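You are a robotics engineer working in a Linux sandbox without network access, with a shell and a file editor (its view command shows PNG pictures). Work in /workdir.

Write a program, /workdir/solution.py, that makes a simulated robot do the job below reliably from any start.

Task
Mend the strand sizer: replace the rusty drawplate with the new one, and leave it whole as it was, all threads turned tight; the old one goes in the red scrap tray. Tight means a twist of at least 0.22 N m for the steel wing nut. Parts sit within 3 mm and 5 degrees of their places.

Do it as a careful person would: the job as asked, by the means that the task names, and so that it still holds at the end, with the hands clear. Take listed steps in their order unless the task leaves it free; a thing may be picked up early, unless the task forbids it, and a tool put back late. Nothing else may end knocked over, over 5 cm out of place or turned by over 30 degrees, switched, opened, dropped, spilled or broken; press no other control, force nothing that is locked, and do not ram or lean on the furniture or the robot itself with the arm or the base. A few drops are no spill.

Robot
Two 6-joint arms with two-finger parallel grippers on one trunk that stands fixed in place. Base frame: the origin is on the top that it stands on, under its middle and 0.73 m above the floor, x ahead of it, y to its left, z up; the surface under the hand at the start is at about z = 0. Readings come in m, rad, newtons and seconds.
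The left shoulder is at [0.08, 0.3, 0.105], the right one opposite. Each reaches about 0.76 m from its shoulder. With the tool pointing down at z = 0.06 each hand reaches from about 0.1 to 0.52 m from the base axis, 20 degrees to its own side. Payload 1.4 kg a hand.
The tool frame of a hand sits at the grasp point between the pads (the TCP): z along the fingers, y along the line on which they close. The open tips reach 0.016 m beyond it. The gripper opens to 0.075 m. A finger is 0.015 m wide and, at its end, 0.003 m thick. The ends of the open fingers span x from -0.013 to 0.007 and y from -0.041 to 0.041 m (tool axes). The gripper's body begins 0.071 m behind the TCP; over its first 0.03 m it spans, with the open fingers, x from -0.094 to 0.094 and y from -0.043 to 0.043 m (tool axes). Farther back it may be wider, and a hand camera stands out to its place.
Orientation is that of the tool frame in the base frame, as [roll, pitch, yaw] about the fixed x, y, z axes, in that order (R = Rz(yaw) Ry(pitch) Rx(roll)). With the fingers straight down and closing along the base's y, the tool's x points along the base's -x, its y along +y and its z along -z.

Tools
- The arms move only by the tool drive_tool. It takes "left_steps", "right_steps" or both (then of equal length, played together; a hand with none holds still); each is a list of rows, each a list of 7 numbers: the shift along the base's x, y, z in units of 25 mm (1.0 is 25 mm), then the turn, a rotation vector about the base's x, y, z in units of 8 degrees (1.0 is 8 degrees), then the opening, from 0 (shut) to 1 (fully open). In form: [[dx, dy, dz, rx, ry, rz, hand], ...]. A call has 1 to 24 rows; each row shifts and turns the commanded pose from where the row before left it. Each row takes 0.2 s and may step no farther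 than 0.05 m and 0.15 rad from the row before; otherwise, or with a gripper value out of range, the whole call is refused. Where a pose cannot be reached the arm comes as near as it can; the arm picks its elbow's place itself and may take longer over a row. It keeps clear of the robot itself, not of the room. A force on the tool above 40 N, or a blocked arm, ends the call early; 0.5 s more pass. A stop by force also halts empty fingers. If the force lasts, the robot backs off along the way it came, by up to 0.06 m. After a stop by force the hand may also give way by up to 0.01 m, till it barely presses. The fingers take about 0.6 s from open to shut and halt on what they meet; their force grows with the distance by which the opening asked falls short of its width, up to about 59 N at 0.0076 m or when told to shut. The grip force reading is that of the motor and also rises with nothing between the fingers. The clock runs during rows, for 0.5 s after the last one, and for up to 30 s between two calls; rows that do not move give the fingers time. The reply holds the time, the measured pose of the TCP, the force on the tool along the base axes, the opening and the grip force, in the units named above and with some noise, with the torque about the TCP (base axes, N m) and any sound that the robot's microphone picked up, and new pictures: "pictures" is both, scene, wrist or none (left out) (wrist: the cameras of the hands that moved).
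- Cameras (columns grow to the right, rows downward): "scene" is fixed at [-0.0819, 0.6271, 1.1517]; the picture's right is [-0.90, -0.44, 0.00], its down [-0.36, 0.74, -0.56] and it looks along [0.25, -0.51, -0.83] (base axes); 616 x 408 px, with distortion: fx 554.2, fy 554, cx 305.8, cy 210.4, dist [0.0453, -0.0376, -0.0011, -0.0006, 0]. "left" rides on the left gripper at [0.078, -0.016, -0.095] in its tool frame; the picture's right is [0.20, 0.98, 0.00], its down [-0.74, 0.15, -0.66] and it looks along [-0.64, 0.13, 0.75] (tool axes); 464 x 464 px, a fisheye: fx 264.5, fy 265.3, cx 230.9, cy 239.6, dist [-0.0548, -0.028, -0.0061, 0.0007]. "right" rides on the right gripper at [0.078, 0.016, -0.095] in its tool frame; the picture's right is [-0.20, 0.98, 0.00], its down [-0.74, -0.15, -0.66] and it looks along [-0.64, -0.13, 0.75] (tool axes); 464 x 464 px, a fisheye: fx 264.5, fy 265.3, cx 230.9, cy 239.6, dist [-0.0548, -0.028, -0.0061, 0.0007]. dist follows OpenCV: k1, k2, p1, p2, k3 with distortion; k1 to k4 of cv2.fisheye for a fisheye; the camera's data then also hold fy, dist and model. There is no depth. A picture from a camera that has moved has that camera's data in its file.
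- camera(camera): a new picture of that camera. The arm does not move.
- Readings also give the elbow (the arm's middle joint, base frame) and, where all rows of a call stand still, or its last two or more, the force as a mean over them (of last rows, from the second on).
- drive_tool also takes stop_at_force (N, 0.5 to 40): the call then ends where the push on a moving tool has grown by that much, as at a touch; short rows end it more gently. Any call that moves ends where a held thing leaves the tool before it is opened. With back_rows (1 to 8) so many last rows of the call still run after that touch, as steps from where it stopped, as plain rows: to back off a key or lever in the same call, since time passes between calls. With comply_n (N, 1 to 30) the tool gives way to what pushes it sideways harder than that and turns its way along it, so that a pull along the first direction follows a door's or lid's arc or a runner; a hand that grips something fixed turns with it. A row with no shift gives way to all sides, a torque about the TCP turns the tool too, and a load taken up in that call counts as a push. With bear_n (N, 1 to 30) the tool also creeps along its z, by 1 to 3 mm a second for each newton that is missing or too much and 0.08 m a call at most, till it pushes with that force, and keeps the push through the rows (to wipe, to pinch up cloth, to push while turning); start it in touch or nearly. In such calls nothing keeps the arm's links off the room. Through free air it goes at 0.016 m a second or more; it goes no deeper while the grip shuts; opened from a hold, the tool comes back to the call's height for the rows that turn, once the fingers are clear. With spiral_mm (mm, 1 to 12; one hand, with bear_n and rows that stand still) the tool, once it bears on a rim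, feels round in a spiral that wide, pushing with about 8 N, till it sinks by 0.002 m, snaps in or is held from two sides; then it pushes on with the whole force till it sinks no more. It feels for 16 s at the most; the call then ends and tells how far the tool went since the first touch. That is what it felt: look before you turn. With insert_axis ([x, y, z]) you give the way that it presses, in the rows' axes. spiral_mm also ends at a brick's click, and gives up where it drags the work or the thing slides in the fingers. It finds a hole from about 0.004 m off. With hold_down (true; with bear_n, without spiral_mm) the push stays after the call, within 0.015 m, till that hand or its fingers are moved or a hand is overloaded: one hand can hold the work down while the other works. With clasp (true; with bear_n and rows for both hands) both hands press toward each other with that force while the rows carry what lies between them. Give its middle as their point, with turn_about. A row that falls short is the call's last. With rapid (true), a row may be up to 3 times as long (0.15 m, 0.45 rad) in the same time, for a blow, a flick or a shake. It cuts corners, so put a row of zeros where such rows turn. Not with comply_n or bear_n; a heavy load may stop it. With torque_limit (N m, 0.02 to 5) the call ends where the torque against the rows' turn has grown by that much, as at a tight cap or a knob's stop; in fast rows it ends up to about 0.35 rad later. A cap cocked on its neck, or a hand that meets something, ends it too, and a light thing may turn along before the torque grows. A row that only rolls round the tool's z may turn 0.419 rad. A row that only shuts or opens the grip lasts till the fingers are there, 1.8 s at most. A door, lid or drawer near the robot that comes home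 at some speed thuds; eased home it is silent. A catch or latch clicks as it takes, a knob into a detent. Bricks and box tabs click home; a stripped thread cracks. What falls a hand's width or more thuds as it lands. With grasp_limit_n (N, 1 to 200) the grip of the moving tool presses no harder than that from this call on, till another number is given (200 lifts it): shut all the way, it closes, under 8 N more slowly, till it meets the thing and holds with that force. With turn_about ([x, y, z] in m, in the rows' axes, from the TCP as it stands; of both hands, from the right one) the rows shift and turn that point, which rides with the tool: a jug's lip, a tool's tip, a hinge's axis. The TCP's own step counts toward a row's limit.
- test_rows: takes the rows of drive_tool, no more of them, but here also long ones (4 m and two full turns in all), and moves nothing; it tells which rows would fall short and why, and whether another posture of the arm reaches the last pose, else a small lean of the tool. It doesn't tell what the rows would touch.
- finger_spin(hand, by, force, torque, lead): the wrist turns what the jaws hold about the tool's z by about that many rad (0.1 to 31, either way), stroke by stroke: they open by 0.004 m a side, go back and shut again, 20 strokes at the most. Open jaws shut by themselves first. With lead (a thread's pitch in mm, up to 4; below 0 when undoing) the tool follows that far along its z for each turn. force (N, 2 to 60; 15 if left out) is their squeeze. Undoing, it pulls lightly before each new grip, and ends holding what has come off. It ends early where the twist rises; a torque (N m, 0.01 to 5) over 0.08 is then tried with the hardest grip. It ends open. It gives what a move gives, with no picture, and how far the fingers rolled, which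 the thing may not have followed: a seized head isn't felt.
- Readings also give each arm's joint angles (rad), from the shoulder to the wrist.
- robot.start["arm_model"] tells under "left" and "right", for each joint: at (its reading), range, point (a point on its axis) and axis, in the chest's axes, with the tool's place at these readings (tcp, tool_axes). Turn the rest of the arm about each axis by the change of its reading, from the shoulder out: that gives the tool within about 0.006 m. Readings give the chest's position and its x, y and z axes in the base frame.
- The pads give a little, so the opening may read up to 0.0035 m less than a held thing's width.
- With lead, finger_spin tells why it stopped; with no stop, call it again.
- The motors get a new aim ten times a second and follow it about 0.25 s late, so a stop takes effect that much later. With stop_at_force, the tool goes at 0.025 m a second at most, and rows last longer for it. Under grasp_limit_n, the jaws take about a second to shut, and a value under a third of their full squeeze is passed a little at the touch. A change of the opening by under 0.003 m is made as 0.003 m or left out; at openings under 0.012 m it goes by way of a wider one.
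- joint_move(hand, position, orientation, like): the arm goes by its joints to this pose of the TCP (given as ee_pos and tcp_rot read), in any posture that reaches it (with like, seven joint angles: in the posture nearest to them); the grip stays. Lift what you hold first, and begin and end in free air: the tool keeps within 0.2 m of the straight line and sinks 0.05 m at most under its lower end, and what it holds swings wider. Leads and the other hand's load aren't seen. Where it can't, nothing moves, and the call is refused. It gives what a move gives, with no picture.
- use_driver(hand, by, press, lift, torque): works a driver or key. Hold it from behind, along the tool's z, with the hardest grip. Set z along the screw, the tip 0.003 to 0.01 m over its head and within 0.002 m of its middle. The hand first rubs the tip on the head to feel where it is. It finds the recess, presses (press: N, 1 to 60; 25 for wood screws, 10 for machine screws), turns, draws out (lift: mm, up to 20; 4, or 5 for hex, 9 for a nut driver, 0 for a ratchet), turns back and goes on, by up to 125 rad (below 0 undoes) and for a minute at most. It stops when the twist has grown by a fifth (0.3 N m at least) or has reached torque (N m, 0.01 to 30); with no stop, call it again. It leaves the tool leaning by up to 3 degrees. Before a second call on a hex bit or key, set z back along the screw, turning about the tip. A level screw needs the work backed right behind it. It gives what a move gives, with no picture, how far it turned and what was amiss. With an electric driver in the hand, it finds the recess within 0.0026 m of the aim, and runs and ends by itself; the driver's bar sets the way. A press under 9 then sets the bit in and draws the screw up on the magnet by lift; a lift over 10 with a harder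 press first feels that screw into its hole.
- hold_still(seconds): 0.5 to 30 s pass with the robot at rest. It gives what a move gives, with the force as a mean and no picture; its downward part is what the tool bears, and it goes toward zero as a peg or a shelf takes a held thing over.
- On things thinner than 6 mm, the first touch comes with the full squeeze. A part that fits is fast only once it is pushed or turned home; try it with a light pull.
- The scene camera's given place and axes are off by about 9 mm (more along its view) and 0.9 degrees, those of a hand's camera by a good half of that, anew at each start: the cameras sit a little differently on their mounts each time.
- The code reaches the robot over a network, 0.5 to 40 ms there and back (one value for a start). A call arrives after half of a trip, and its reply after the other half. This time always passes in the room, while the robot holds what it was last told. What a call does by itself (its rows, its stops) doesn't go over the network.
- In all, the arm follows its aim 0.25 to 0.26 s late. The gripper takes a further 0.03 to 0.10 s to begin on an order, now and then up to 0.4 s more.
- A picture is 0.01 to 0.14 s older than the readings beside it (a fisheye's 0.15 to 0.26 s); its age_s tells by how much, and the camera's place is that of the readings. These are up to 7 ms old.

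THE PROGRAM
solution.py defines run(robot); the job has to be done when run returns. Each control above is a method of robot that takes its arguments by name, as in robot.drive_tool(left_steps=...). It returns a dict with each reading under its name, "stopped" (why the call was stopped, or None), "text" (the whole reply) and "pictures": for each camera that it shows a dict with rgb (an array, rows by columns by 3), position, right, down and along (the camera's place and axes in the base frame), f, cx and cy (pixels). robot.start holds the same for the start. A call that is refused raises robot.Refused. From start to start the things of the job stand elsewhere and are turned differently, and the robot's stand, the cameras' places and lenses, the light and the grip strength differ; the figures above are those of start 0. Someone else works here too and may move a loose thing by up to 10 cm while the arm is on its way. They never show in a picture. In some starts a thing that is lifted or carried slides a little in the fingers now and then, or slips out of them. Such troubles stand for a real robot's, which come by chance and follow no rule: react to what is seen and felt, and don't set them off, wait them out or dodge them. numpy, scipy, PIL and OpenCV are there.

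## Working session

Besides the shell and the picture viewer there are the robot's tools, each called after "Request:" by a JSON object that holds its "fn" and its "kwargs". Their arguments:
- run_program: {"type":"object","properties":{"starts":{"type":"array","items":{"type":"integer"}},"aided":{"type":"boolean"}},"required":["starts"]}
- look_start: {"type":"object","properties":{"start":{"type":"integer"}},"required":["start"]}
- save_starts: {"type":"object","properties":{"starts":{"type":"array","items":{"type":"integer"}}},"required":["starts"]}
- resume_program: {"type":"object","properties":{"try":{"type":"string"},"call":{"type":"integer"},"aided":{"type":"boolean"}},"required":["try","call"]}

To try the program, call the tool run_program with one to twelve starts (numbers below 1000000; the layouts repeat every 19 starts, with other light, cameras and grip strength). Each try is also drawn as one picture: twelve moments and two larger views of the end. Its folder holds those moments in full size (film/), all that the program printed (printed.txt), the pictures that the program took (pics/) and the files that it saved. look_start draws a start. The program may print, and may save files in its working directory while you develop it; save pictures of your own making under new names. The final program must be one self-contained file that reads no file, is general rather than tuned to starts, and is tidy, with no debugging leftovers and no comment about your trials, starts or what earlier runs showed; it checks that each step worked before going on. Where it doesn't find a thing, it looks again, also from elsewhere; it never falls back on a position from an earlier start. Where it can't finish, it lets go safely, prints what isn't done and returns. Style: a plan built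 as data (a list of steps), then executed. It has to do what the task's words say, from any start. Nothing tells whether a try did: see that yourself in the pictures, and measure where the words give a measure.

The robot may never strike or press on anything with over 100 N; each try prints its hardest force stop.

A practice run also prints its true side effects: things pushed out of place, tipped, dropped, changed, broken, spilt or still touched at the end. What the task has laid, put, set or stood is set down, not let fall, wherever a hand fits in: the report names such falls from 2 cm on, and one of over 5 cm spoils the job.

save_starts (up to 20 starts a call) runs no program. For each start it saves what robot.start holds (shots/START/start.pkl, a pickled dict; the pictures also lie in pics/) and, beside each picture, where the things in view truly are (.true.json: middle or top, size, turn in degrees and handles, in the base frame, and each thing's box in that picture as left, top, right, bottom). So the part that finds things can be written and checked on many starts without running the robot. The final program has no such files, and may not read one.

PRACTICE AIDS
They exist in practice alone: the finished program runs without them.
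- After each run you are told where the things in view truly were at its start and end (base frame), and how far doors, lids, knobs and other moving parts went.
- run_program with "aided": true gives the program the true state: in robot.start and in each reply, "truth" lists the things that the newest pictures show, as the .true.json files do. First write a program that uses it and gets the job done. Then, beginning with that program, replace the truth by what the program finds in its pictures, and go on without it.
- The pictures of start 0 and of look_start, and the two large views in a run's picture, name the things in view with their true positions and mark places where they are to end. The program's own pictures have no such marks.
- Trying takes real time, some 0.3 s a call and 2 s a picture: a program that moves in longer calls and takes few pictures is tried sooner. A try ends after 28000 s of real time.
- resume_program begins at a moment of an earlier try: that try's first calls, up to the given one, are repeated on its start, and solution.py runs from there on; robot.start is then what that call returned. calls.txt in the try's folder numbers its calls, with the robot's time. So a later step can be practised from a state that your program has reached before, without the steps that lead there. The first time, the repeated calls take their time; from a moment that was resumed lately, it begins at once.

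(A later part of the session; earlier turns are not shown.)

```bash
cd /workdir && cat src/a_geom.py src/b_solids.py src/c_view.py
```

```text
from copy import copy
from itertools import chain, product

import cv2
import numpy as np
from scipy.spatial import ConvexHull
from scipy.spatial.transform import Rotation

MM = 0.001
DEG = np.pi / 180
EX, EY, EZ = np.eye(3)


# ---------------------------------------------------------------- rigid motions

def rot(vector):
    return Rotation.from_rotvec(np.array(vector, float)).as_matrix()


def rotvec(matrix):
    return Rotation.from_matrix(matrix[:3, :3]).as_rotvec()


def pose(at=(0, 0, 0), turn=None):
    out = np.eye(4)
    out[:3, 3] = at
    if turn is not None:
        out[:3, :3] = turn[:3, :3]
    return out


def inv(frame):
    return pose(-frame[:3, :3].T @ frame[:3, 3], frame[:3, :3].T)


def carry(frame, points):
    return np.asarray(points, float) @ frame[:3, :3].T + frame[:3, 3]


def motion(six):
    """The rigid motion of a shift and a rotation vector."""
    return pose(six[:3], rot(six[3:]))


def six_of(frame):
    return np.r_[frame[:3, 3], rotvec(frame)]


def spin(angle):
    return pose(turn=rot(EZ * angle))


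def shifted(frame, by):
    return pose(frame[:3, 3] + by, frame)


def unit(vector):
    return vector / (np.linalg.norm(vector, axis=-1, keepdims=True) + 1e-12)


def wrap(angle, period=2 * np.pi):
    return (angle + period / 2) % period - period / 2


def slant(frame):
    """The angle between a frame's z and the vertical."""
    return np.arccos(min(abs(frame[2, 2]), 1))


def upright(place):
    """A pose turned the shortest way till its z points up."""
    axis = np.cross(place[:3, 2], EZ)
    return pose(place[:3, 3], rot(unit(axis) * np.arccos(place[2, 2].clip(-1, 1))) @ place[:3, :3])


def heading(vector):
    return np.arctan2(vector[1], vector[0])


def tilt(lean, toward):
    """The turn that makes downward fingers lean toward a heading."""
    return rot(lean * np.array([np.sin(toward), -np.cos(toward), 0]))


def downward(at, yaw, lean=0.0, toward=0.0):
    """A tool pose with the fingers down and the camera looking along `yaw`; the fingers may lean."""
    return pose(at, tilt(lean, toward) @ rot(EZ * yaw) @ np.diag([-1.0, 1, -1]))
from a_geom import *  # dev


# ---------------------------------------------------------------- solids

# Colours as (log red/green, log blue/green), which shadows hardly change.
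TINT = {"grey": (0, 0), "steel": (0, 0), "black": (0, 0), "wood": (0.26, -0.45), "green": (-0.45, -0.30),
        "brass": (0.25, -1.20), "rust": (0.80, -0.55), "red": (1.05, -0.10)}
COLOURS = list(TINT)
TINTS = np.array(list(TINT.values()), float)


class Shape:
    """A rigid thing made of convex pieces, each given by its corners (mm) and its colour."""

    def __init__(self, *pieces):
        self.pieces = pieces
        planes, starts, ends, sides, owner = [], [], [], [], []
        count = 0
        for index, (corners, _) in enumerate(pieces):
            hull = ConvexHull(np.asarray(corners, float) * MM)
            starts.append(sum(map(len, planes)))
            planes.append(np.unique(hull.equations.round(7), axis=0))
            for face, others in enumerate(hull.neighbors):
                for k, other in enumerate(others):
                    normals = hull.equations[[face, other], :3]
                    if other > face and normals[0] @ normals[1] < 0.99999:
                        ends.append(np.delete(hull.simplices[face], k) + count)
                        sides.append(normals)
                        owner.append(index)
            count += len(corners)
        self.corners = np.vstack([corners for corners, _ in pieces]) * MM
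        self.planes, self.starts = np.vstack(planes), np.array(starts)
        self.ends, self.sides, self.owner = np.array(ends), np.array(sides), np.array(owner)
        self.sharp = (self.sides[:, 0] * self.sides[:, 1]).sum(1) < 0.6
        self.colour = np.array([COLOURS.index(colour) for _, colour in pieces])

    def cast(self, eye, rays):
        """How far each ray goes before it meets the shape, and the piece that it meets."""
        slope = rays @ self.planes[:, :3].T
        reach = -(self.planes[:, :3] @ eye + self.planes[:, 3]) / np.where(abs(slope) < 1e-9, 1e-9, slope)
        enter = np.maximum.reduceat(np.where(slope < 0, reach, -np.inf), self.starts, axis=1)
        leave = np.minimum.reduceat(np.where(slope >= 0, reach, np.inf), self.starts, axis=1)
        depth = np.where((enter < leave) & (enter > 0), enter, np.inf)
        return depth.min(1), depth.argmin(1)

    def outline(self, eye, spacing, most):
        """Sample the edges that face the eye, at least `spacing` rad apart: edge numbers and shares along them."""
        a, b = self.corners[self.ends[:, 0]], self.corners[self.ends[:, 1]]
        facing = (self.sides * (eye - a)[:, None]).sum(2) > 0
        drawn = np.flatnonzero((facing[:, 0] != facing[:, 1]) | (self.sharp & facing[:, 0]))
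        seen = np.linalg.norm(unit(a - eye) - unit(b - eye), axis=1)[drawn]
        counts = np.ceil(seen / max(spacing, seen.sum() / most) - 0.25).astype(int)
        edges = np.repeat(drawn, counts)
        order = np.arange(len(edges)) - np.repeat(np.cumsum(counts) - counts, counts)
        return edges, (order + 0.5) / np.repeat(counts, counts)


def box(xs, ys, zs):
    return [(x, y, z) for x in xs for y in ys for z in zs]


def drum(radius, zs, y=0.0, sides=16):
    angles = np.arange(sides) * 2 * np.pi / sides
    return [(radius * np.cos(a), y + radius * np.sin(a), z) for z in zs for a in angles]


def both(size):
    return -size, size
from b_solids import *  # dev


# ---------------------------------------------------------------- pictures

CELL, SPAN = 2.5 * MM, 0.55
GRID = np.stack(np.meshgrid(*[np.arange(-SPAN, SPAN, CELL)] * 2, [0.0]), axis=-1)[:, :, 0]


class View:
    """One picture with its lens. `pose` and `doubt` tell where the camera was, `blinds` what is in its way."""

    def __init__(self, shot):
        self.fisheye = shot.get("model") == "fisheye"
        self.focal = np.array([shot["f"], shot.get("fy", shot["f"])])
        self.centre = np.array([shot["cx"], shot["cy"]])
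        self.dist = np.array(shot.get("dist", np.zeros(5)), float)
        axes = np.column_stack([shot["right"], shot["down"], shot["along"]])
        self.read = pose(shot["position"], Rotation.from_matrix(axes).as_matrix())
        self.pose, self.doubt, self.blinds = self.read, spread(10 * MM, DEG), []
        self.rgb = np.asarray(shot["rgb"], np.float32)
        self.size = np.array(self.rgb.shape[1::-1])
        lit = (cv2.blur(self.rgb.max(2), (5, 5)) > 14).astype(np.uint8)
        rim = cv2.convexHull(cv2.findNonZero(lit))
        self.field = cv2.erode(cv2.fillConvexPoly(np.zeros_like(lit), rim, 1), np.ones((11, 11), np.uint8),
                               borderValue=0)
        self.rgb *= 110 / np.median(self.rgb[self.field > 0])
        logs = np.log(cv2.GaussianBlur(self.rgb, (0, 0), 0.8) + 8)
        self.tint = np.dstack([logs[..., 0] - logs[..., 1], logs[..., 2] - logs[..., 1]])
        self.tint -= np.median(self.tint[self.field > 0], axis=0).clip(-0.15, 0.15)
        self.smooth = cv2.GaussianBlur(self.rgb, (0, 0), 0.6)

    def project(self, points):
        """Pixels of points that are given in the camera's frame."""
        k, flat, depth = self.dist, points[..., :2], points[..., 2:]
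        if self.fisheye:
            radius = np.linalg.norm(flat, axis=-1, keepdims=True) + 1e-12
            angle = np.minimum(np.arctan2(radius, depth), 1.3)
            flat = flat / radius * angle * np.polyval([*k[3::-1], 1], angle ** 2)
        else:
            flat = flat / np.maximum(depth, 1e-3)
            square = np.minimum((flat ** 2).sum(-1, keepdims=True), 1)
            flat = (flat * (np.polyval([k[4], k[1], k[0], 1], square) + 2 * (flat @ k[[3, 2]])[..., None])
                    + square * k[[3, 2]])
        return flat * self.focal + self.centre

    def rays(self, pixels):
        undo = cv2.fisheye.undistortPoints if self.fisheye else cv2.undistortPoints
        flat = undo(((pixels - self.centre) / self.focal).reshape(-1, 1, 2), np.eye(3), self.dist)
        return unit(np.column_stack([flat.reshape(-1, 2), np.ones(len(flat))]))

    @staticmethod
    def sample(image, pixels):
        grid = pixels.reshape(-1, pixels.shape[-2], 2).astype(np.float32)
        values = cv2.remap(image, grid, None, cv2.INTER_LINEAR, borderMode=cv2.BORDER_REPLICATE)
        return values.reshape(pixels.shape[:-1] + image.shape[2:])

    def shows(self, pixels):
        return (self.sample(self.field, pixels) > 0) & (abs(pixels / self.size - 0.5) < 0.495).all(-1)

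    def coloured(self, colour):
        """Which pixels have one of the bright colours."""
        tint = np.array(TINT[colour])
        share = self.tint @ tint / (tint @ tint)
        aside = abs(self.tint @ (tint[::-1] * [1, -1])) / (tint @ tint)
        return ((share > 0.5) & (aside < 0.3 * share + 0.05)).astype(np.uint8)

    def among(self, things):
        """The shapes that may be in the way, with their poses in the camera's frame."""
        return self.blinds + [(thing.shape, inv(self.pose) @ thing.place) for thing in things]

    def overhead(self, image, height=0.0):
        """An image of this view, laid on a level plane and seen from above, on the cells of GRID."""
        seen = carry(inv(self.pose), GRID + EZ * height)
        pixels = self.project(seen)
        return self.sample(image, pixels) * (self.shows(pixels) & (seen[..., 2] > 0.5 * np.linalg.norm(seen, axis=-1)))


def cast(things, rays):
    """Depth and colour of what rays from the camera meet; things are (shape, pose in the camera's frame)."""
    depth, colour = np.full(len(rays), np.inf), np.zeros(len(rays), int)
    for shape, place in things:
        reach, piece = shape.cast(inv(place)[:3, 3], rays @ place[:3, :3])
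        colour = np.where(reach < depth, shape.colour[piece], colour)
        depth = np.minimum(depth, reach)
    return depth, colour


class Outline:
    """Points on the edges of a shape that the camera should see, and the colours on their two sides."""

    def __init__(self, view, shape, place, others=(), most=1000, margin=3.0):
        edges, share = shape.outline(inv(place)[:3, 3], 2.5 / view.focal[0], most)
        a, b = shape.corners[shape.ends[edges, 0]], shape.corners[shape.ends[edges, 1]]
        points = a + share[:, None] * (b - a)
        seen = carry(place, points)
        pixels = view.project(seen)
        along = unit(view.project(carry(place, points + 0.2 * MM * unit(b - a))) - pixels)
        across = along[:, ::-1] * [-1, 1]
        keep = view.shows(pixels) & (seen[:, 2] > 0.01) if len(edges) else np.zeros(0, bool)
        colours = np.zeros((2, len(edges)), int)
        if keep.any():
            things, distance = [(shape, place), *others], np.linalg.norm(seen, axis=1)
            keep &= cast(things, unit(seen))[0] > distance - 0.5 * MM
            for side, sign in enumerate((-1, 1)):
                colours[side] = cast(things, view.rays(pixels + sign * 1.2 * across))[1]
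                if others:
                    keep &= cast(others, view.rays(pixels + sign * margin * across))[0] > distance - 6 * MM
        self.view, self.edges, self.share = view, edges[keep], share[keep]
        self.points, self.across, self.colours = points[keep], across[keep], colours[:, keep]
        mirror = (self.colours == COLOURS.index("steel")).any(0)
        self.step = (TINTS[self.colours[1]] - TINTS[self.colours[0]]) * ~mirror[:, None]
        black = self.colours == COLOURS.index("black")
        self.rise = black[0] * 1.0 - black[1]
        self.border = self.colours[0] != self.colours[1]

    def pixels(self, place):
        return self.view.project(carry(place, self.points))

    def profile(self, image, pixels, offsets):
        along = self.across[:, ::-1] * [-1, 1]
        line = pixels[:, None] + offsets[:, None] * self.across[:, None]
        return sum(self.view.sample(image, line + t * along[:, None]) for t in (-1.3, 0, 1.3)) / 3

    def evidence(self, pixels, reach):
        """For offsets across each edge point: how much the picture there looks like that edge (0 to 1)."""
        offsets = np.arange(-reach - 2, reach + 2.1, 0.5)
        rgb, tint = (self.profile(image, pixels, offsets) for image in (self.view.smooth, self.view.tint))
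        slope = rgb[:, 6:-2] - rgb[:, 2:-6]
        level = (rgb[:, 8:] + rgb[:, :-8]).mean(2) / 2
        contrast = np.linalg.norm(slope, axis=2) / (level + 30)
        score = contrast / (contrast + 0.25)
        size = np.linalg.norm(self.step, axis=1)
        agree = ((tint[:, 8:] - tint[:, :-8]) * self.step[:, None]).sum(2) / (size[:, None] ** 2 + 1e-6)
        score = np.where(size[:, None] > 0.2, (0.4 + 0.6 * score) * (agree * 1.6).clip(0, 1), 0.8 * score)
        score *= (self.rise[:, None] * slope.sum(2) >= 0) | (size[:, None] > 0.2)
        return offsets[4:-4], score, contrast

    def find(self, pixels, reach):
        """Offset (px) of the picture's edge from each point, and the trust in it."""
        offsets, score, contrast = self.evidence(pixels, reach + 0.5)
        peak = (contrast[:, 1:-1] >= contrast[:, :-2]) & (contrast[:, 1:-1] > contrast[:, 2:])
        merit = peak * score[:, 1:-1] * np.exp(-0.5 * (offsets[1:-1] / (0.8 * reach)) ** 2)
        rows, best = np.arange(len(pixels)), merit.argmax(1) + 1
        before, at, after = (contrast[rows, best + k] for k in (-1, 0, 1))
        fine = (0.25 * (before - after) / np.minimum(before - 2 * at + after, -1e-6)).clip(-0.25, 0.25)
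        trust = np.where(merit.max(1) > 0, ((score[rows, best] - 0.12) / 0.4).clip(0, 1), 0)
        return offsets[best] + fine, trust

    def slopes(self, place):
        """How each point's offset changes with a small motion of the shape in its own frame."""
        here = self.pixels(place)
        return np.column_stack([((self.pixels(place @ motion(d)) - here) * self.across).sum(1)
                                for d in np.eye(6) * 1e-5]) / 1e-5


class Fit:
    """Moves a shape till its edges lie on the picture's. `doubt` is the covariance of its pose (own frame)."""

    def __init__(self, view, shape, place, doubt, others=(), reaches=(8, 5, 3, 2, 1.5)):
        start, stiff = place, np.linalg.inv(doubt)
        self.place, self.info, self.match, self.firm, self.count = place, np.zeros((6, 6)), 0.0, 0.0, 0
        for reach in reaches:
            self.outline = line = Outline(view, shape, place, others, margin=min(reach, 4) + 1)
            if len(line.points) < 8:
                return
            found, trust = line.find(line.pixels(place), reach)
            slopes, astray = line.slopes(place), six_of(inv(start) @ place)
            step = np.zeros(6)
            for scale in np.maximum(reach * np.array([0.7, 0.5, 0.35, 0.25, 0.25]), 0.45):
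                weight = trust / (1 + ((found - slopes @ step) / scale) ** 2) ** 2 / max(1.5, reach) ** 2
                info = slopes.T @ (weight[:, None] * slopes)
                step = np.linalg.solve(info + stiff, slopes.T @ (weight * found) - stiff @ astray)
            place = place @ motion(step)
        self.miss, self.trust = found - slopes @ step, trust
        self.good = (abs(self.miss) < 0.9) & (trust > 0.2)
        self.place, self.info, self.count = place, info, int(self.good.sum())
        self.match = self.good[line.border].mean() if line.border.any() else 0.0
        pull = slopes[line.border, :3] ** 2
        self.firm = (self.good[line.border] @ pull / (pull.sum(0) + 1e-3 * pull.sum() + 1e-9)).min()


def spread(shift, turn):
    return np.diag(np.r_[np.broadcast_to(shift, 3), np.broadcast_to(turn, 3)] ** 2)


def adjoint(frame):
    """Maps a small motion given in `frame` to the same motion given in its parent."""
    turn, out = frame[:3, :3], np.zeros((6, 6))
    out[:3, :3] = out[3:, 3:] = turn
    out[:3, 3:] = np.cross(frame[:3, 3], turn.T).T
    return out


def moved_doubt(frame, doubt):
    return adjoint(frame) @ doubt @ adjoint(frame).T


def likeness(line, places, width=None):
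    """How well an outline lies on the picture at each of many poses; the closer the poses, the finer the test."""
    view = line.view
    pixels = view.project(np.einsum("nij,mj->nmi", places[:, :3, :3], line.points) + places[:, None, :3, 3])
    width = width or np.clip(0.5 * (pixels * line.across).sum(2).std(0).mean(), 1.5, 9)
    out, back = pixels + width * line.across, pixels - width * line.across
    size = (line.step ** 2).sum(1)
    tinted = size > 0.04
    score = np.zeros(pixels.shape[:2])
    if tinted.any():
        change = view.sample(view.tint, out[:, tinted]) - view.sample(view.tint, back[:, tinted])
        score[:, tinted] = (1.4 * (change * line.step[tinted]).sum(2) / size[tinted]).clip(0, 1)
    if not tinted.all():
        a, b = (view.sample(view.smooth, side[:, ~tinted]).mean(2) for side in (out, back))
        change = (a - b) / ((a + b) / 2 + 30)
        change = np.where(line.rise[~tinted] != 0, change * line.rise[~tinted], 0.6 * abs(change)).clip(0)
        score[:, ~tinted] = change / (change + 0.15)
    return score.mean(1)


def search(sights, shape, doubt, rounds=5, tries=900):
    """A rough correction of a pose with a wide doubt: random ones are drawn ever closer round the best of the last draw.

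    A sight is a view, the shape's pose in the frame of its camera, and the other things in that frame.
    """
    chance = np.random.default_rng(0)
    stiff, mean, scatter = np.linalg.inv(doubt), np.zeros(6), doubt
    for _ in range(rounds):
        lines = [(Outline(view, shape, place @ motion(mean), others, most=400), place) for view, place, others in sights]
        lines = [(line, place) for line, place in lines if len(line.points) >= 8]
        if not lines:
            break
        for _ in range(2):
            sixes = mean + chance.standard_normal((tries, 6)) @ np.linalg.cholesky(scatter).T
            moves = np.tile(np.eye(4), (tries, 1, 1))
            moves[:, :3, 3], moves[:, :3, :3] = sixes[:, :3], rot(sixes[:, 3:])
            score = np.mean([likeness(line, place @ moves) for line, place in lines], axis=0)
            best = sixes[np.argsort(0.002 * ((sixes @ stiff) * sixes).sum(1) - score)[:tries // 25]]
            mean, scatter = best[:tries // 75].mean(0), 1.3 * np.cov(best.T) + 1e-4 * doubt
    return motion(mean)
```

```bash
cd /workdir && cat dev.py drops.py solution.py show.sh stats.py ed.py; echo; cat tmp/ident.py tmp/lost.py tmp/dd.py tmp/z.py
```

```text
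"""dev harness: runs PLAN steps with checkpoints, logs and overlays"""
from dv import *
import os, traceback, g_job, f_bench, c_view
from g_job import *
SKIP=('left_','right_','chest','clock','right joints','left joints','stops so','taken')
class Rec:
    def __init__(s,robot,n0=0): s.robot=robot;s.start=robot.start;s.Refused=robot.Refused;s.log=[('start',{},robot.start)];s.truth=robot.start.get('truth');s.n=n0;s.clock=0
    def __getattr__(s,n):
        def f(**k):
            r=getattr(s.robot,n)(**k);s.n+=1;s.log.append((n,k,{a:b for a,b in r.items() if a!='pictures' or KEEP}));s.clock=r.get('clock',s.clock)
            if r.get('truth'): s.truth=r['truth']
            ex=[l for l in r['text'].split('\n') if l and not l.startswith(SKIP)]
            if ex and n!='camera': print('   !',s.n,[e[:95] for e in ex])
            return r
        return f
KEEP=False
G=dict(R=None,fits=[],view=None,job=None,origin=None)
_fit=Fit.__init__
def fit_init(self,view,*a,**k):
    _fit(self,view,*a,**k);self.view=view;G['fits'].append(self)
Fit.__init__=fit_init
def flush():
    v=G['view']
    if v is None: return
    im=canvas(v,2);best={}
    for f in G['fits']:
        if f.view is v and hasattr(f,'good'):
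            k=len(f.outline.view.size)*0+f.nplanes
            if k not in best or f.match>=best[k].match: best[k]=f
    for f in best.values(): drawfit(im,f)
    cv2.imwrite(f'v{v.n:04d}.jpg',label(im,f'{v.n} '+' '.join(f'{f.match:.2f}/{f.count}' for f in best.values())))
    G['fits']=[];G['view']=None
def fit_init2(self,view,shape,*a,**k):
    self.nplanes=len(shape.planes);fit_init(self,view,shape,*a,**k)
Fit.__init__=fit_init2
_pic=Arm.picture
def picture(self):
    flush();r=self.robot.camera(camera=self.side)['pictures'][self.side];v=View(r);v.n=G['R'].n;G['view']=v;v.shot=r;return v
Arm.picture=picture
_sv=Mover.scene_view
def scene_view(self):
    flush();v=_sv(self);v.n=G['R'].n;G['view']=v;return v
Mover.scene_view=scene_view
_look=Bench.look
def look(self,arm):
    t0=arm.tool;h0=arm.held;v=_look(self,arm)
    s=f'  look {v.n} {arm.side} tool {arm.tool[:3,3]*1000} located {getattr(v,"located",None)} jump {np.r_[(arm.tool-t0)[:3,3]*1000,np.degrees(rotvec(arm.tool@inv(t0)))]}'
    if arm.load: s+=f'\n       felt {getattr(v,"felt",None)} held {arm.held[:3,3]*1000} change {mmdeg(six_of(inv(h0)@arm.held))} at {mmdeg(six_of(arm.tool@arm.held))}'
    print(s);truth()
    os.makedirs('views',exist_ok=True)
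    pickle.dump(dict(shot=v.shot,pose=v.pose,doubt=v.doubt,hand=arm.hand,gap=arm.gap,side=arm.side,load=arm.load and arm.load.name,held=arm.held,
        places={t.name:t.place for t in self.things()},mounted={p.name:p.mounted for p in self.parts.values()},truth=G['R'].truth,origin=G['origin']),open(f'views/{v.n:04d}.pkl','wb'))
    return v
Bench.look=look
def truth():
    R=G['R']
    if not R.truth: return
    if G['origin'] is None:
        c=[t['centre'] for t in R.truth if t['name']=='green clamp bar']
        if c: G['origin']=np.array([c[0][0],c[0][1],0])
    if G['origin'] is None: return
    now={(t['name'][-9:],*np.round((np.array(t['centre'])-G['origin'])*1000).astype(int).tolist(),t['yaw'],t['tilt']) for t in R.truth if 'centre' in t}
    seen=G.setdefault('seen',set());new=now-seen;seen|=now
    if new: print('       truth',sorted(new))
def traced(cls,name,show=lambda s,a,r:''):
    old=getattr(cls,name)
    def f(self,*a,**k):
        r=old(self,*a,**k);print(f'  {name} #{G["R"].n} t={G["R"].clock}',show(self,a,r));return r
    setattr(cls,name,f)
def st(arm): return f'tool {arm.tool[:3,3]*1000} roll {np.degrees(arm.polar(arm.tool)[2]):.0f} lag {(arm.reading-arm.aim)[:3,3]*1000} F {arm.force} Tz {arm.torque[2]:.2f} gap {arm.gap*1000:.1f}'
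traced(Handler,'choose',lambda s,a,r:f'{a[0].name} {r[0].side} {r[1][:3,3]*1000} lean {np.degrees(slant(r[1])):.0f} yaw {np.degrees(heading(-r[1][:3,0])):.0f}')
traced(Handler,'parking',lambda s,a,r:f'{a[1].name} {mmdeg(six_of(r))}')
traced(Handler,'lower',lambda s,a,r:f'above {r*1000:.1f} '+st(a[0]))
traced(Handler,'lift',lambda s,a,r:st(a[0]))
traced(Mover,'go',lambda s,a,r:st(a[0]))
traced(Job,'stroke',lambda s,a,r:f'{r} z {a[1].place[2,3]*1000:.1f} '+st(a[0]))
traced(Job,'comes_off',lambda s,a,r:f'{r} '+st(a[0]))
traced(Job,'tighten',lambda s,a,r:st(a[0]))
traced(Arm,'settle',lambda s,a,r:f'miss {s.miss(a[0])*1000:.1f} '+st(s))
for nm in ('follow','find','follow_nut','seated'): traced(Bench,nm,lambda s,a,r:f'{a[1].name} {r} '+(f'{mmdeg(six_of(a[1].place))}' if a[1].place is not None else ''))
def save(job,name):
    rs=[(a,a.robot,a.reply) for a in job.arms];R=job.robot;job.robot=None
    for a,_,r in rs: a.robot=None;a.reply={k:v for k,v in r.items() if k!='pictures'}
    pickle.dump((job,R.n,G['origin']),open(name,'wb'));job.robot=R
    for a,_,r in rs: a.robot=R;a.reply=r
def load(name,robot):
    job,n,G['origin']=pickle.load(open(name,'rb'));R=Rec(robot,n);job.robot=R
    fresh=Bench()
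    if not hasattr(job.bench,'leaflet'): job.bench.leaflet=fresh.leaflet
    for old,new in zip([job.bench.sizer,job.bench.robot,job.bench.tray,job.bench.rack,*job.bench.parts.values()],[fresh.sizer,fresh.robot,fresh.tray,fresh.rack,*fresh.parts.values()]):
        keep={k:v for k,v in old.__dict__.items() if k in('place','mounted')};old.__dict__.update(new.__dict__);old.__dict__.update(keep)
    for a in job.arms: a.robot=R
    return job,R
def run_steps(robot,first=0,last=99,ck=None,extra=None):
    sys.stdout=open('out.txt','w',buffering=1);t0=time.time()
    if ck: job,R=load(f'/workdir/runs/{ck}/ck{first}.pkl',robot)
    else: R=Rec(robot);job=None
    G['R']=R;truth()
    try:
        job=job or Job(R)
        if extra: extra(job,R)
        else:
          for i,(step,name) in list(enumerate(PLAN))[first:last]:
            print(f'== {i} {step} {name} call {R.n} t={R.clock} real {time.time()-t0:.0f}')
            if hasattr(job,'attempt'):
                if not job.attempt(step,name): print('GAVE UP',i,step,name,file=sys.__stdout__);break
            else: getattr(job,step)(*([job.bench.parts[name]] if name else []))
            save(job,f'ck{i+1}.pkl')
    except Exception as e:
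        traceback.print_exc(file=sys.stdout);print('FAILED',repr(e),file=sys.__stdout__)
    finally:
        flush();print('real',time.time()-t0,'cpu',time.process_time());pickle.dump(R.log,open('log.pkl','wb'));sys.stdout=sys.__stdout__
        if job: save(job,'end.pkl')
"""dev: let parts go in mid air, and photograph how they lie"""
import dev
from dev import *
NAME={'nut':'steel wing nut','lar':'brass collar','bar':'green clamp bar'}
def tname(p): return {'rusty plate':'rusty drawplate','new plate':'new drawplate'}.get(p.name) or NAME[p.name[-3:]]
class Gone(Exception): pass
def let_go(job,arm,goal,rng,low=.25):
    """travel toward goal, opening the fingers on the way"""
    part=arm.load;old=arm.drive;late=rng.random()<low
    def drive(aims,grips=None,**k):
        across=np.linalg.norm((aims[-1]-arm.aim)[:2,3])>.02;down=(aims[-1]-arm.aim)[2,3]<-.02 and not across
        if (across and not late) or down:
            row=int(rng.integers(0,max(1,len(aims)-1)));n=min(len(aims),row+2)
            old(aims[:n],[arm.grip]*row+[(part.width+.012)/.075]*(n-row),**k);raise Gone
        return old(aims,grips,**k)
    arm.drive=drive
    try: job.travel(arm,goal);arm.open(part.width+.012)
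    except Gone: pass
    finally: del arm.drive
    print('LET GO',part.name,'at',arm.tool[:3,3]*1000)
def photograph(job,R,arm,part,known):
    arm.load=None;part.place=None;found=[None]
    def note():
        for t in R.truth or []:
            if t['name']==tname(part):
                c=np.array(t['centre'])-G['origin']
                if all(np.linalg.norm(c-k)>.008 for k in known) and not any(p.mounted and np.linalg.norm(c-carry(p.place,[0,0,p.size[2]/2]))<.008 for p in job.bench.parts.values() if tname(p)==tname(part)): found[0]=(c,t)
    ns=[]
    job.recover()
    for a in job.arms:
        if not a.resting: job.rest(a)
    shot=R.camera(camera='scene')['pictures']['scene'];note()
    pickle.dump(dict(shot=shot,pose=job.scene,truth=R.truth,origin=G['origin'],places={t.name:t.place for t in job.bench.things()},mounted={p.name:p.mounted for p in job.bench.parts.values()}),open(f'views/scene{R.n:04d}.pkl','wb'));sn=R.n
    for v in job.sweep(arm): note();ns.append(v.n)
    if found[0] is not None and found[0][0][2]>-.01:
        c=found[0][0];a=min(job.arms,key=lambda a:a.polar(pose(c))[1])
        for roll in (-60,0,60):
            for h in np.arange(.05,.17,.01):
                if h<c[2]+.04+.03*(not part.round): continue
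                tool=a.at_polar(h,*a.polar(pose(c))[:2],roll*DEG)
                tool=shifted(tool,-tool[:3,0]*.02)
                if a.strain(tool)<.2 and job.bench.clearance(swept([tool],a.gap))>.015:
                    job.travel(a,tool);ns.append(job.bench.look(a).n);note();break
        known.append(found[0][0])
    print('DROP',repr(dict(part=part.name,scene=sn,views=ns,truth=found[0] and dict(found[0][1],at=found[0][0].round(4).tolist()))))
def scenario(job,R):
    rng=np.random.default_rng(int(os.getcwd().split('start')[-1]));b=job.bench;known=[]
    job.survey();print('leaflet',mmdeg(six_of(b.leaflet.place)))
    def park(arm):
        part=arm.load
        let_go(job,arm,shifted(job.parking(arm,part,arm.held)@inv(arm.held),EZ*.02),rng);photograph(job,R,arm,part,known)
    job.park=park
    for step,name in PLAN[1:6]:
        try: getattr(job,step)(b.parts[name])
        except Trouble as e: print('TROUBLE',e);job.recover()
    for name in ('rusty plate','new plate'):
        part=b.parts[name]
        try:
            arm=job.take(part,job.freed(part))
            if name[0]=='r': job.sidestep(arm);goal=shifted(b.tray.place,EZ*.04)@inv(arm.held)
            else: goal=shifted(job.freed(part,.01),EX*-.045)@inv(arm.held)
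            let_go(job,arm,goal,rng,0);photograph(job,R,arm,part,known)
        except Trouble as e: print('TROUBLE',e);job.recover()
    del job.park
import sys; sys.path.insert(0,'/workdir')
import dev, drops
def run(robot): dev.run_steps(robot,extra=drops.scenario)
#!/bin/bash
# show.sh rundir [from-pattern [to-pattern]]
sed -n "/${2:-==}/,/${3:-^real}/p" runs/$1/out.txt | grep -v 'File\|\^\^\|~~~' | sed "s/[\"']stopped in row \([0-9]*\) [^:]*: the force on the tool changed.*/touch \1/; s/  */ /g; s/\[ /[/g; s/ \]/]/g" | cut -c1-190
import sys,re,glob,numpy as np
for d in sorted(glob.glob(f'runs/{sys.argv[1]}_start*')):
    L=open(d+'/out.txt').read().split('\n');step='';out=[]
    nl=nf=0
    for i,l in enumerate(L):
        if l.startswith('=='): step=' '.join(l.split()[1:5])[:24]
        if l.strip().startswith('look'):
            n=l.split()[1];nl+=1;nf+='located False' in l
        if 'felt' in l:
            ch=np.array(re.search(r'change \[([^\]]*)\]',l).group(1).split(),float)
            f=l.split()[1]
            if f!='True' or abs(ch[:3]).max()>1.3 or abs(ch[3:5]).max()>1.5: out.append(f'   {step} #{n} felt {f} {ch}')
        if re.match(r'\s*(follow|follow_nut|seated) #',l) and 'False' in l: out.append(f'   {step} '+' '.join(l.split()[:7]))
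    print(d,'looks',nl,'unlocated',nf);print('\n'.join(out))
def sub(p,a,b):
    p=p if '/' in p or p.endswith('.py') else {'a':'src/a_geom.py','b':'src/b_solids.py','c':'src/c_view.py','d':'src/d_things.py','e':'src/e_arm.py','f':'src/f_bench.py','g':'src/g_job.py'}[p]
    s=open(p).read();assert s.count(a)==1,(p,s.count(a),a);open(p,'w').write(s.replace(a,b))
def cut(p,a,b,new):
    """replace from marker a up to (not including) marker b"""
    p=p if '/' in p or p.endswith('.py') else {'a':'src/a_geom.py','b':'src/b_solids.py','c':'src/c_view.py','d':'src/d_things.py','e':'src/e_arm.py','f':'src/f_bench.py','g':'src/g_job.py'}[p]
    s=open(p).read();assert s.count(a)==1,(p,s.count(a),a);i=s.index(a);j=s.index(b,i+1) if b else len(s);open(p,'w').write(s[:i]+new+s[j:])

from dd import *
import f_bench
from f_bench import *
from lost import bench_of
def desc(P): return f'tilt {np.degrees(np.arccos(P[2,2])):3.0f} yaw {np.degrees(heading(P[:3,0])):4.0f}'
if __name__=='__main__':
    ims=[];f_bench.DEBUG=len(sys.argv)>2
    for x in drops():
        if not x['part'].endswith(sys.argv[1]) or len(x['views'])<4 or (len(sys.argv)>2 and x['s']!=sys.argv[2]): continue
        c=np.array(x['truth']['at']);vs=[vw(x,n) for n in x['views'][3:6]];b=bench_of(vs[0],x['part']);part=b.parts[x['part']];b.racked=False
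        b.bare[:]=np.linalg.norm(GRID+[.05,0,0],axis=2)<.3
        row=[];at=None
        for v in [vw(x,n) for n in x['views'][:3]]+vs:
            o=b.oddities(v,part);d=[np.linalg.norm((p-c)[:2])<.35*part.size.max()+.012 for m,p in o]
            false=max([m for (m,p),g in zip(o,d) if not g],default=0)*1e6
            row.append(f"{o[d.index(True)][0]*1e6:.0f}/{false:.0f}" if True in d else f"-/{false:.0f}")
            if True in d and (at is None or v is vs[0]): at=o[d.index(True)][1]
        print(x['s'],x['part'][:5],f"t{x['truth']['tilt']}",*row,end=' | ')
        if at is None: print('no candidate');continue
        t0=time.time();ok=b.identify(vs,part,at)
        if not ok: print('NOT FOUND',(at-c)*1000);continue
        m,fit=b.last;P=part.place;mid=carry(P,part.middle)
        print(f"cand {((at-c)[:2]*1000).round()} {desc(P)} err {((mid-c)*1000).round(1)} merit {m:.2f} match {fit.match:.2f} {time.time()-t0:.0f}s")
        v=fit.outline.view;z=3 if part.round else 1;im=canvas(v,z);drawfit(im,fit,z,1);ims.append(label(crop(im,v.project(carry(inv(v.pose),c)),150//z,z),x['s']))
    sheet(ims,'tmp/a.png',6)
from dd import *
import f_bench
from f_bench import *
def bench_of(v,part):
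    b=Bench()
    for t in [b.sizer,b.tray,b.rack,b.leaflet,*b.parts.values()]: t.place=v.d['places'].get(t.name)
    for p in b.parts.values(): p.mounted=v.d['mounted'][p.name]
    b.robot.place=pose(-v.d['origin']);b.parts[part].place=None
    return b
def expected(self,view):
    """What each second pixel should show: the point, its colour, and whether it is well inside a surface."""
    pixels=np.stack(np.meshgrid(*[np.arange(0,n,2.0) for n in view.size]),-1)
    rays=view.rays(pixels.reshape(-1,2));seen=view.shows(pixels).ravel()
    things=view.blinds+[(t.shape,inv(view.pose)@t.place) for t in [self.robot,*self.things()]]
    depth,colour=np.full(len(rays),np.inf),np.full(len(rays),-1)
    for k in np.array_split(np.flatnonzero(seen),8): depth[k],colour[k]=cast(things,rays[k])
    ways=rays@view.pose[:3,:3].T
    floor=view.pose[2,3]/np.maximum(-ways[:,2],1e-3)
    colour=np.where(seen&(floor<depth),len(COLOURS),colour);depth=np.minimum(depth,floor)
    points=view.pose[:3,3]+ways*depth[:,None]
    return points.reshape(*pixels.shape[:2],3),depth.reshape(pixels.shape[:2]),colour.reshape(pixels.shape[:2])
def oddities(self,view,part):
    points,depth,colour=expected(self,view)
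    def inside(*names,by=2):
        m=np.isin(colour,[(COLOURS+['top']).index(n) for n in names]).astype(np.uint8);return cv2.erode(m,np.ones((2*by+1,2*by+1),np.uint8))>0
    tint=np.linalg.norm(view.tint,axis=2)
    if part.colour=='steel':
        level=np.log(view.smooth.mean(2)+20)
        usual=np.log(cv2.medianBlur(view.smooth.mean(2).clip(0,255).astype(np.uint8),21 if view.fisheye else 11)+20.)
        plain=cv2.erode((tint<.2).astype(np.uint8),np.ones((3,3),np.uint8))
        odd=((abs(level-usual)-.08)/.15).clip(0,1)*plain
        odd=odd[::2,::2]*inside('top')+plain[::2,::2]*inside('wood','green','red',by=1)*.7
    else:
        odd=view.coloured(part.colour)[::2,::2]*inside(*[c for c in COLOURS+['top'] if c not in(part.colour,'black','grey')],by=1)
    area=odd*(2*depth/view.focal[0])**2
    down=(view.pose[2,3]-points[...,2])/depth
    ok=(down>.55)&(abs(points[...,:2])<.5).all(-1)&(area>0)
    P,w=points[ok],area[ok]
    out=[]
    r=part.size.max()/2
    from scipy.spatial import cKDTree
    while len(P)>0 and len(out)<4:
        T=cKDTree(P);mass=np.array([w[i].sum() for i in T.query_ball_point(P[::3],r)]);k=mass.argmax()*3
        near=np.linalg.norm(P-P[k],axis=1)<r*1.3;c=np.average(P[near],0,w[near]);out.append((mass.max()*1e6,c));P,w=P[~near],w[~near]
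    return out,odd
if __name__=='__main__':
    ims=[]
    for x in drops():
        if not x['part'].endswith(sys.argv[1]): continue
        c=np.array(x['truth']['at']);row=[]
        for v in [sv(x)]+[vw(x,n) for n in x['views']]:
            b=bench_of(v,x['part']);t0=time.time();o,odd=oddities(b,v,b.parts[x['part']])
            d=[np.linalg.norm((p-c)[:2])<.028 for m,p in o]
            k=d.index(True) if True in d else None
            false=max([m for (m,p),g in zip(o,d) if not g],default=0)
            row.append(f"{o[k][0]:4.0f}/{false:<4.0f}" if k is not None else f"   -/{false:<4.0f}")
            if k!=0 and v.fisheye and len(ims)<12:
                im=canvas(v,1);im[...,2]=np.maximum(im[...,2],cv2.resize(odd.astype(np.float32),None,fx=2,fy=2)*255);cv2.circle(im,tuple(v.project(carry(inv(v.pose),c)).astype(int).tolist()),40,(0,255,255));ims.append(im)
        print(x['s'],x['truth']['tilt'],(c*1000).round(),*row,round(time.time()-t0,1))
    sheet(ims,'tmp/a.png',4)
from z import *
import glob
def drops(run='022'):
    for d in sorted(glob.glob(f'/workdir/runs/{run}_start*')):
        for l in open(d+'/out.txt'):
            if l.startswith('DROP'):
                x=eval(l[5:]);x['dir']=d;x['s']=d.split('start')[-1]
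                if x['truth'] and x['truth']['at'][2]<.11: yield x
def vw(x,n): return vload(f"{x['dir']}/views/{n:04d}.pkl")
def sv(x):
    d=pickle.load(open(f"{x['dir']}/views/scene{x['scene']:04d}.pkl",'rb'));v=View(d['shot']);v.pose,v.doubt=d['pose'],spread(2*MM,.1*DEG);v.d=d;return v
if __name__=='__main__':
    ims=[]
    for x in drops():
        if not x['part'].endswith(sys.argv[1]): continue
        r=int(sys.argv[2]);z=int(sys.argv[3])
        for n in x['views'][3:5]:
            v=vw(x,n);ims.append(label(crop(canvas(v,z),v.project(carry(inv(v.pose),x['truth']['at'])),r,z),f"{x['s']}/{n} t{x['truth']['tilt']}"))
    sheet(ims,'tmp/a.png',int(sys.argv[4]))
import sys; sys.path.insert(0,'/workdir')
from dv import *
from f_bench import *
def vload(p):
    d=pickle.load(open(p,'rb'));v=View(d['shot']);v.pose,v.doubt=d['pose'],d['doubt'];v.blinds=[(fingers(d['gap']),d['hand']),(PALM,d['hand'])];v.d=d;return v
def crop(im,c,r,s): 
    c=np.round(np.array(c)*s).astype(int)+r*s;return np.ascontiguousarray(cv2.copyMakeBorder(im,*[r*s]*4,0)[c[1]-r*s:c[1]+r*s,c[0]-r*s:c[0]+r*s])
if __name__=='__main__':
    ims=[]
    for n in (20,23,25,83,86,93):
        v=vload(f'runs/017_start3/views/{n:04d}.pkl');d=v.d
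        P=d['hand']@d['held'] if d['load'] else inv(v.pose)@d['places']['right wing nut']
        ims.append(crop(canvas(v,5),v.project(carry(P,[0,0,.012])),58,5))
    sheet(ims,'tmp/a.png',3)
```

```bash
cd /workdir && sed -n 296,328p src/g_job.py; cat dv.py; ls runs | tail -30
```

```text
            gaps.append(gap / 0.075)
        arm.load, part.place = None, stand @ pose((way * 1.5 * MM, 0, 1.5 * MM), rot(EY * way * np.pi / 2))
        arm.unhindered(arm.drive(aims, gaps))
        arm.unhindered(arm.move(shifted(arm.tool, EZ * 0.06), stride=0.015))

    @staticmethod
    def stance(part, grasp, held):
        """How a held part can be set on the bench: upright, or as nearly so as the hand can lean."""
        tool, hand = inv(held), hand_points(grasp.width + 6 * MM)
        lean, axis = np.arccos(np.clip(-tool[2, 2], -1, 1)), unit(np.cross(EZ, tool[:3, 2]))
        for most in np.arange(55, -1, -5) * DEG:
            place = part.laid(rot(axis * max(lean - most, 0)))
            if (carry(place @ tool, hand)[:, 2] > 0.1 * (TIP - hand[:, 2]) - MM).all():
                break
        return place

    def parking(self, arm, part, grasp, held, reserved=()):
        """A bare place for a part, close to the sizer, with room for the hand."""
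        bench, stance = self.bench, self.stance(part, grasp, held)
        room, charted = bench.elbow_room(list(reserved)), bench.charted()
        cells = GRID[::4, ::4].reshape(-1, 3)
        offsets, lean = (cells - arm.shoulder)[:, :2], slant(stance @ inv(held))
        radius = np.linalg.norm(offsets, axis=1) - 0.1 * lean
        usable = (at_cells(room, cells) > 25 * MM) & (radius > 0.16) & (radius < 0.4 - 0.08 * lean)
        cells, azimuths, options = cells[usable], heading(offsets[usable].T), []
        for yaw in np.arange(-180, 180, 30 if part.round and lean < 0.3 else 15) * DEG:
            place = spin(yaw) @ stance
            tool = place @ inv(held)
            least = at_cells(room, cells[:, None] + carry(place, part.points)).min(1)
            hand = swept([tool], grasp.opening)
            known = at_cells(charted, cells[:, None] + hand[hand_points(0)[:, 2] > -0.11]).all(1)
            roll = abs(wrap(arm.polar(tool)[2] + arm.azimuth(tool[:3, 3]) - azimuths))
            askew = lean * abs(wrap(heading(tool[:3, 2]) - azimuths))
import sys; sys.path[:0]=['/workdir/src','/workdir']
import pickle, time
from c_view import *
from sheet import sheet
np.set_printoptions(precision=2,suppress=True,linewidth=170)
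def toolpose(r,h): return pose(r[h+'_ee_pos'],Rotation.from_euler('xyz',r[h+'_tcp_rot']).as_matrix())
def canvas(view,s=2): return cv2.resize(np.clip(view.rgb[...,::-1],0,255).astype(np.uint8),None,fx=s,fy=s,interpolation=cv2.INTER_CUBIC)
def dots(im,px,col,s=2,r=1):
    for p in px: cv2.circle(im,tuple(np.round(((p+.5)*s-.5)*16).astype(int).tolist()),int(r*16),col,-1,cv2.LINE_AA,4)
def drawshape(im,view,shape,place,others=(),col=(255,0,255),s=2,r=0.7):
    o=Outline(view,shape,place,others,margin=0.5); dots(im,o.pixels(place),col,s,r)
def drawfit(im,f,s=2,r=0.8):
    if not hasattr(f,'good'): return
    px=f.outline.pixels(f.place); dots(im,px[f.good],(0,255,0),s,r); dots(im,px[~f.good],(0,0,255),s,r)
def mmdeg(x): return np.r_[x[:3]*1000,np.degrees(x[3:])]
def label(im,t): cv2.putText(im,str(t),(3,18),0,.6,(0,255,255),2); return im
017_start3
018_start11
018_start2
018_start3
019_start2
020_start3
021_start38
021_start39
021_start40
021_start42
021_start43
021_start45
021_start46
021_start47
021_start48
021_start49
021_start51
021_start53
022_start57
022_start58
022_start59
022_start60
022_start61
022_start63
022_start64
022_start65
022_start68
022_start69
022_start70
022_start74
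```

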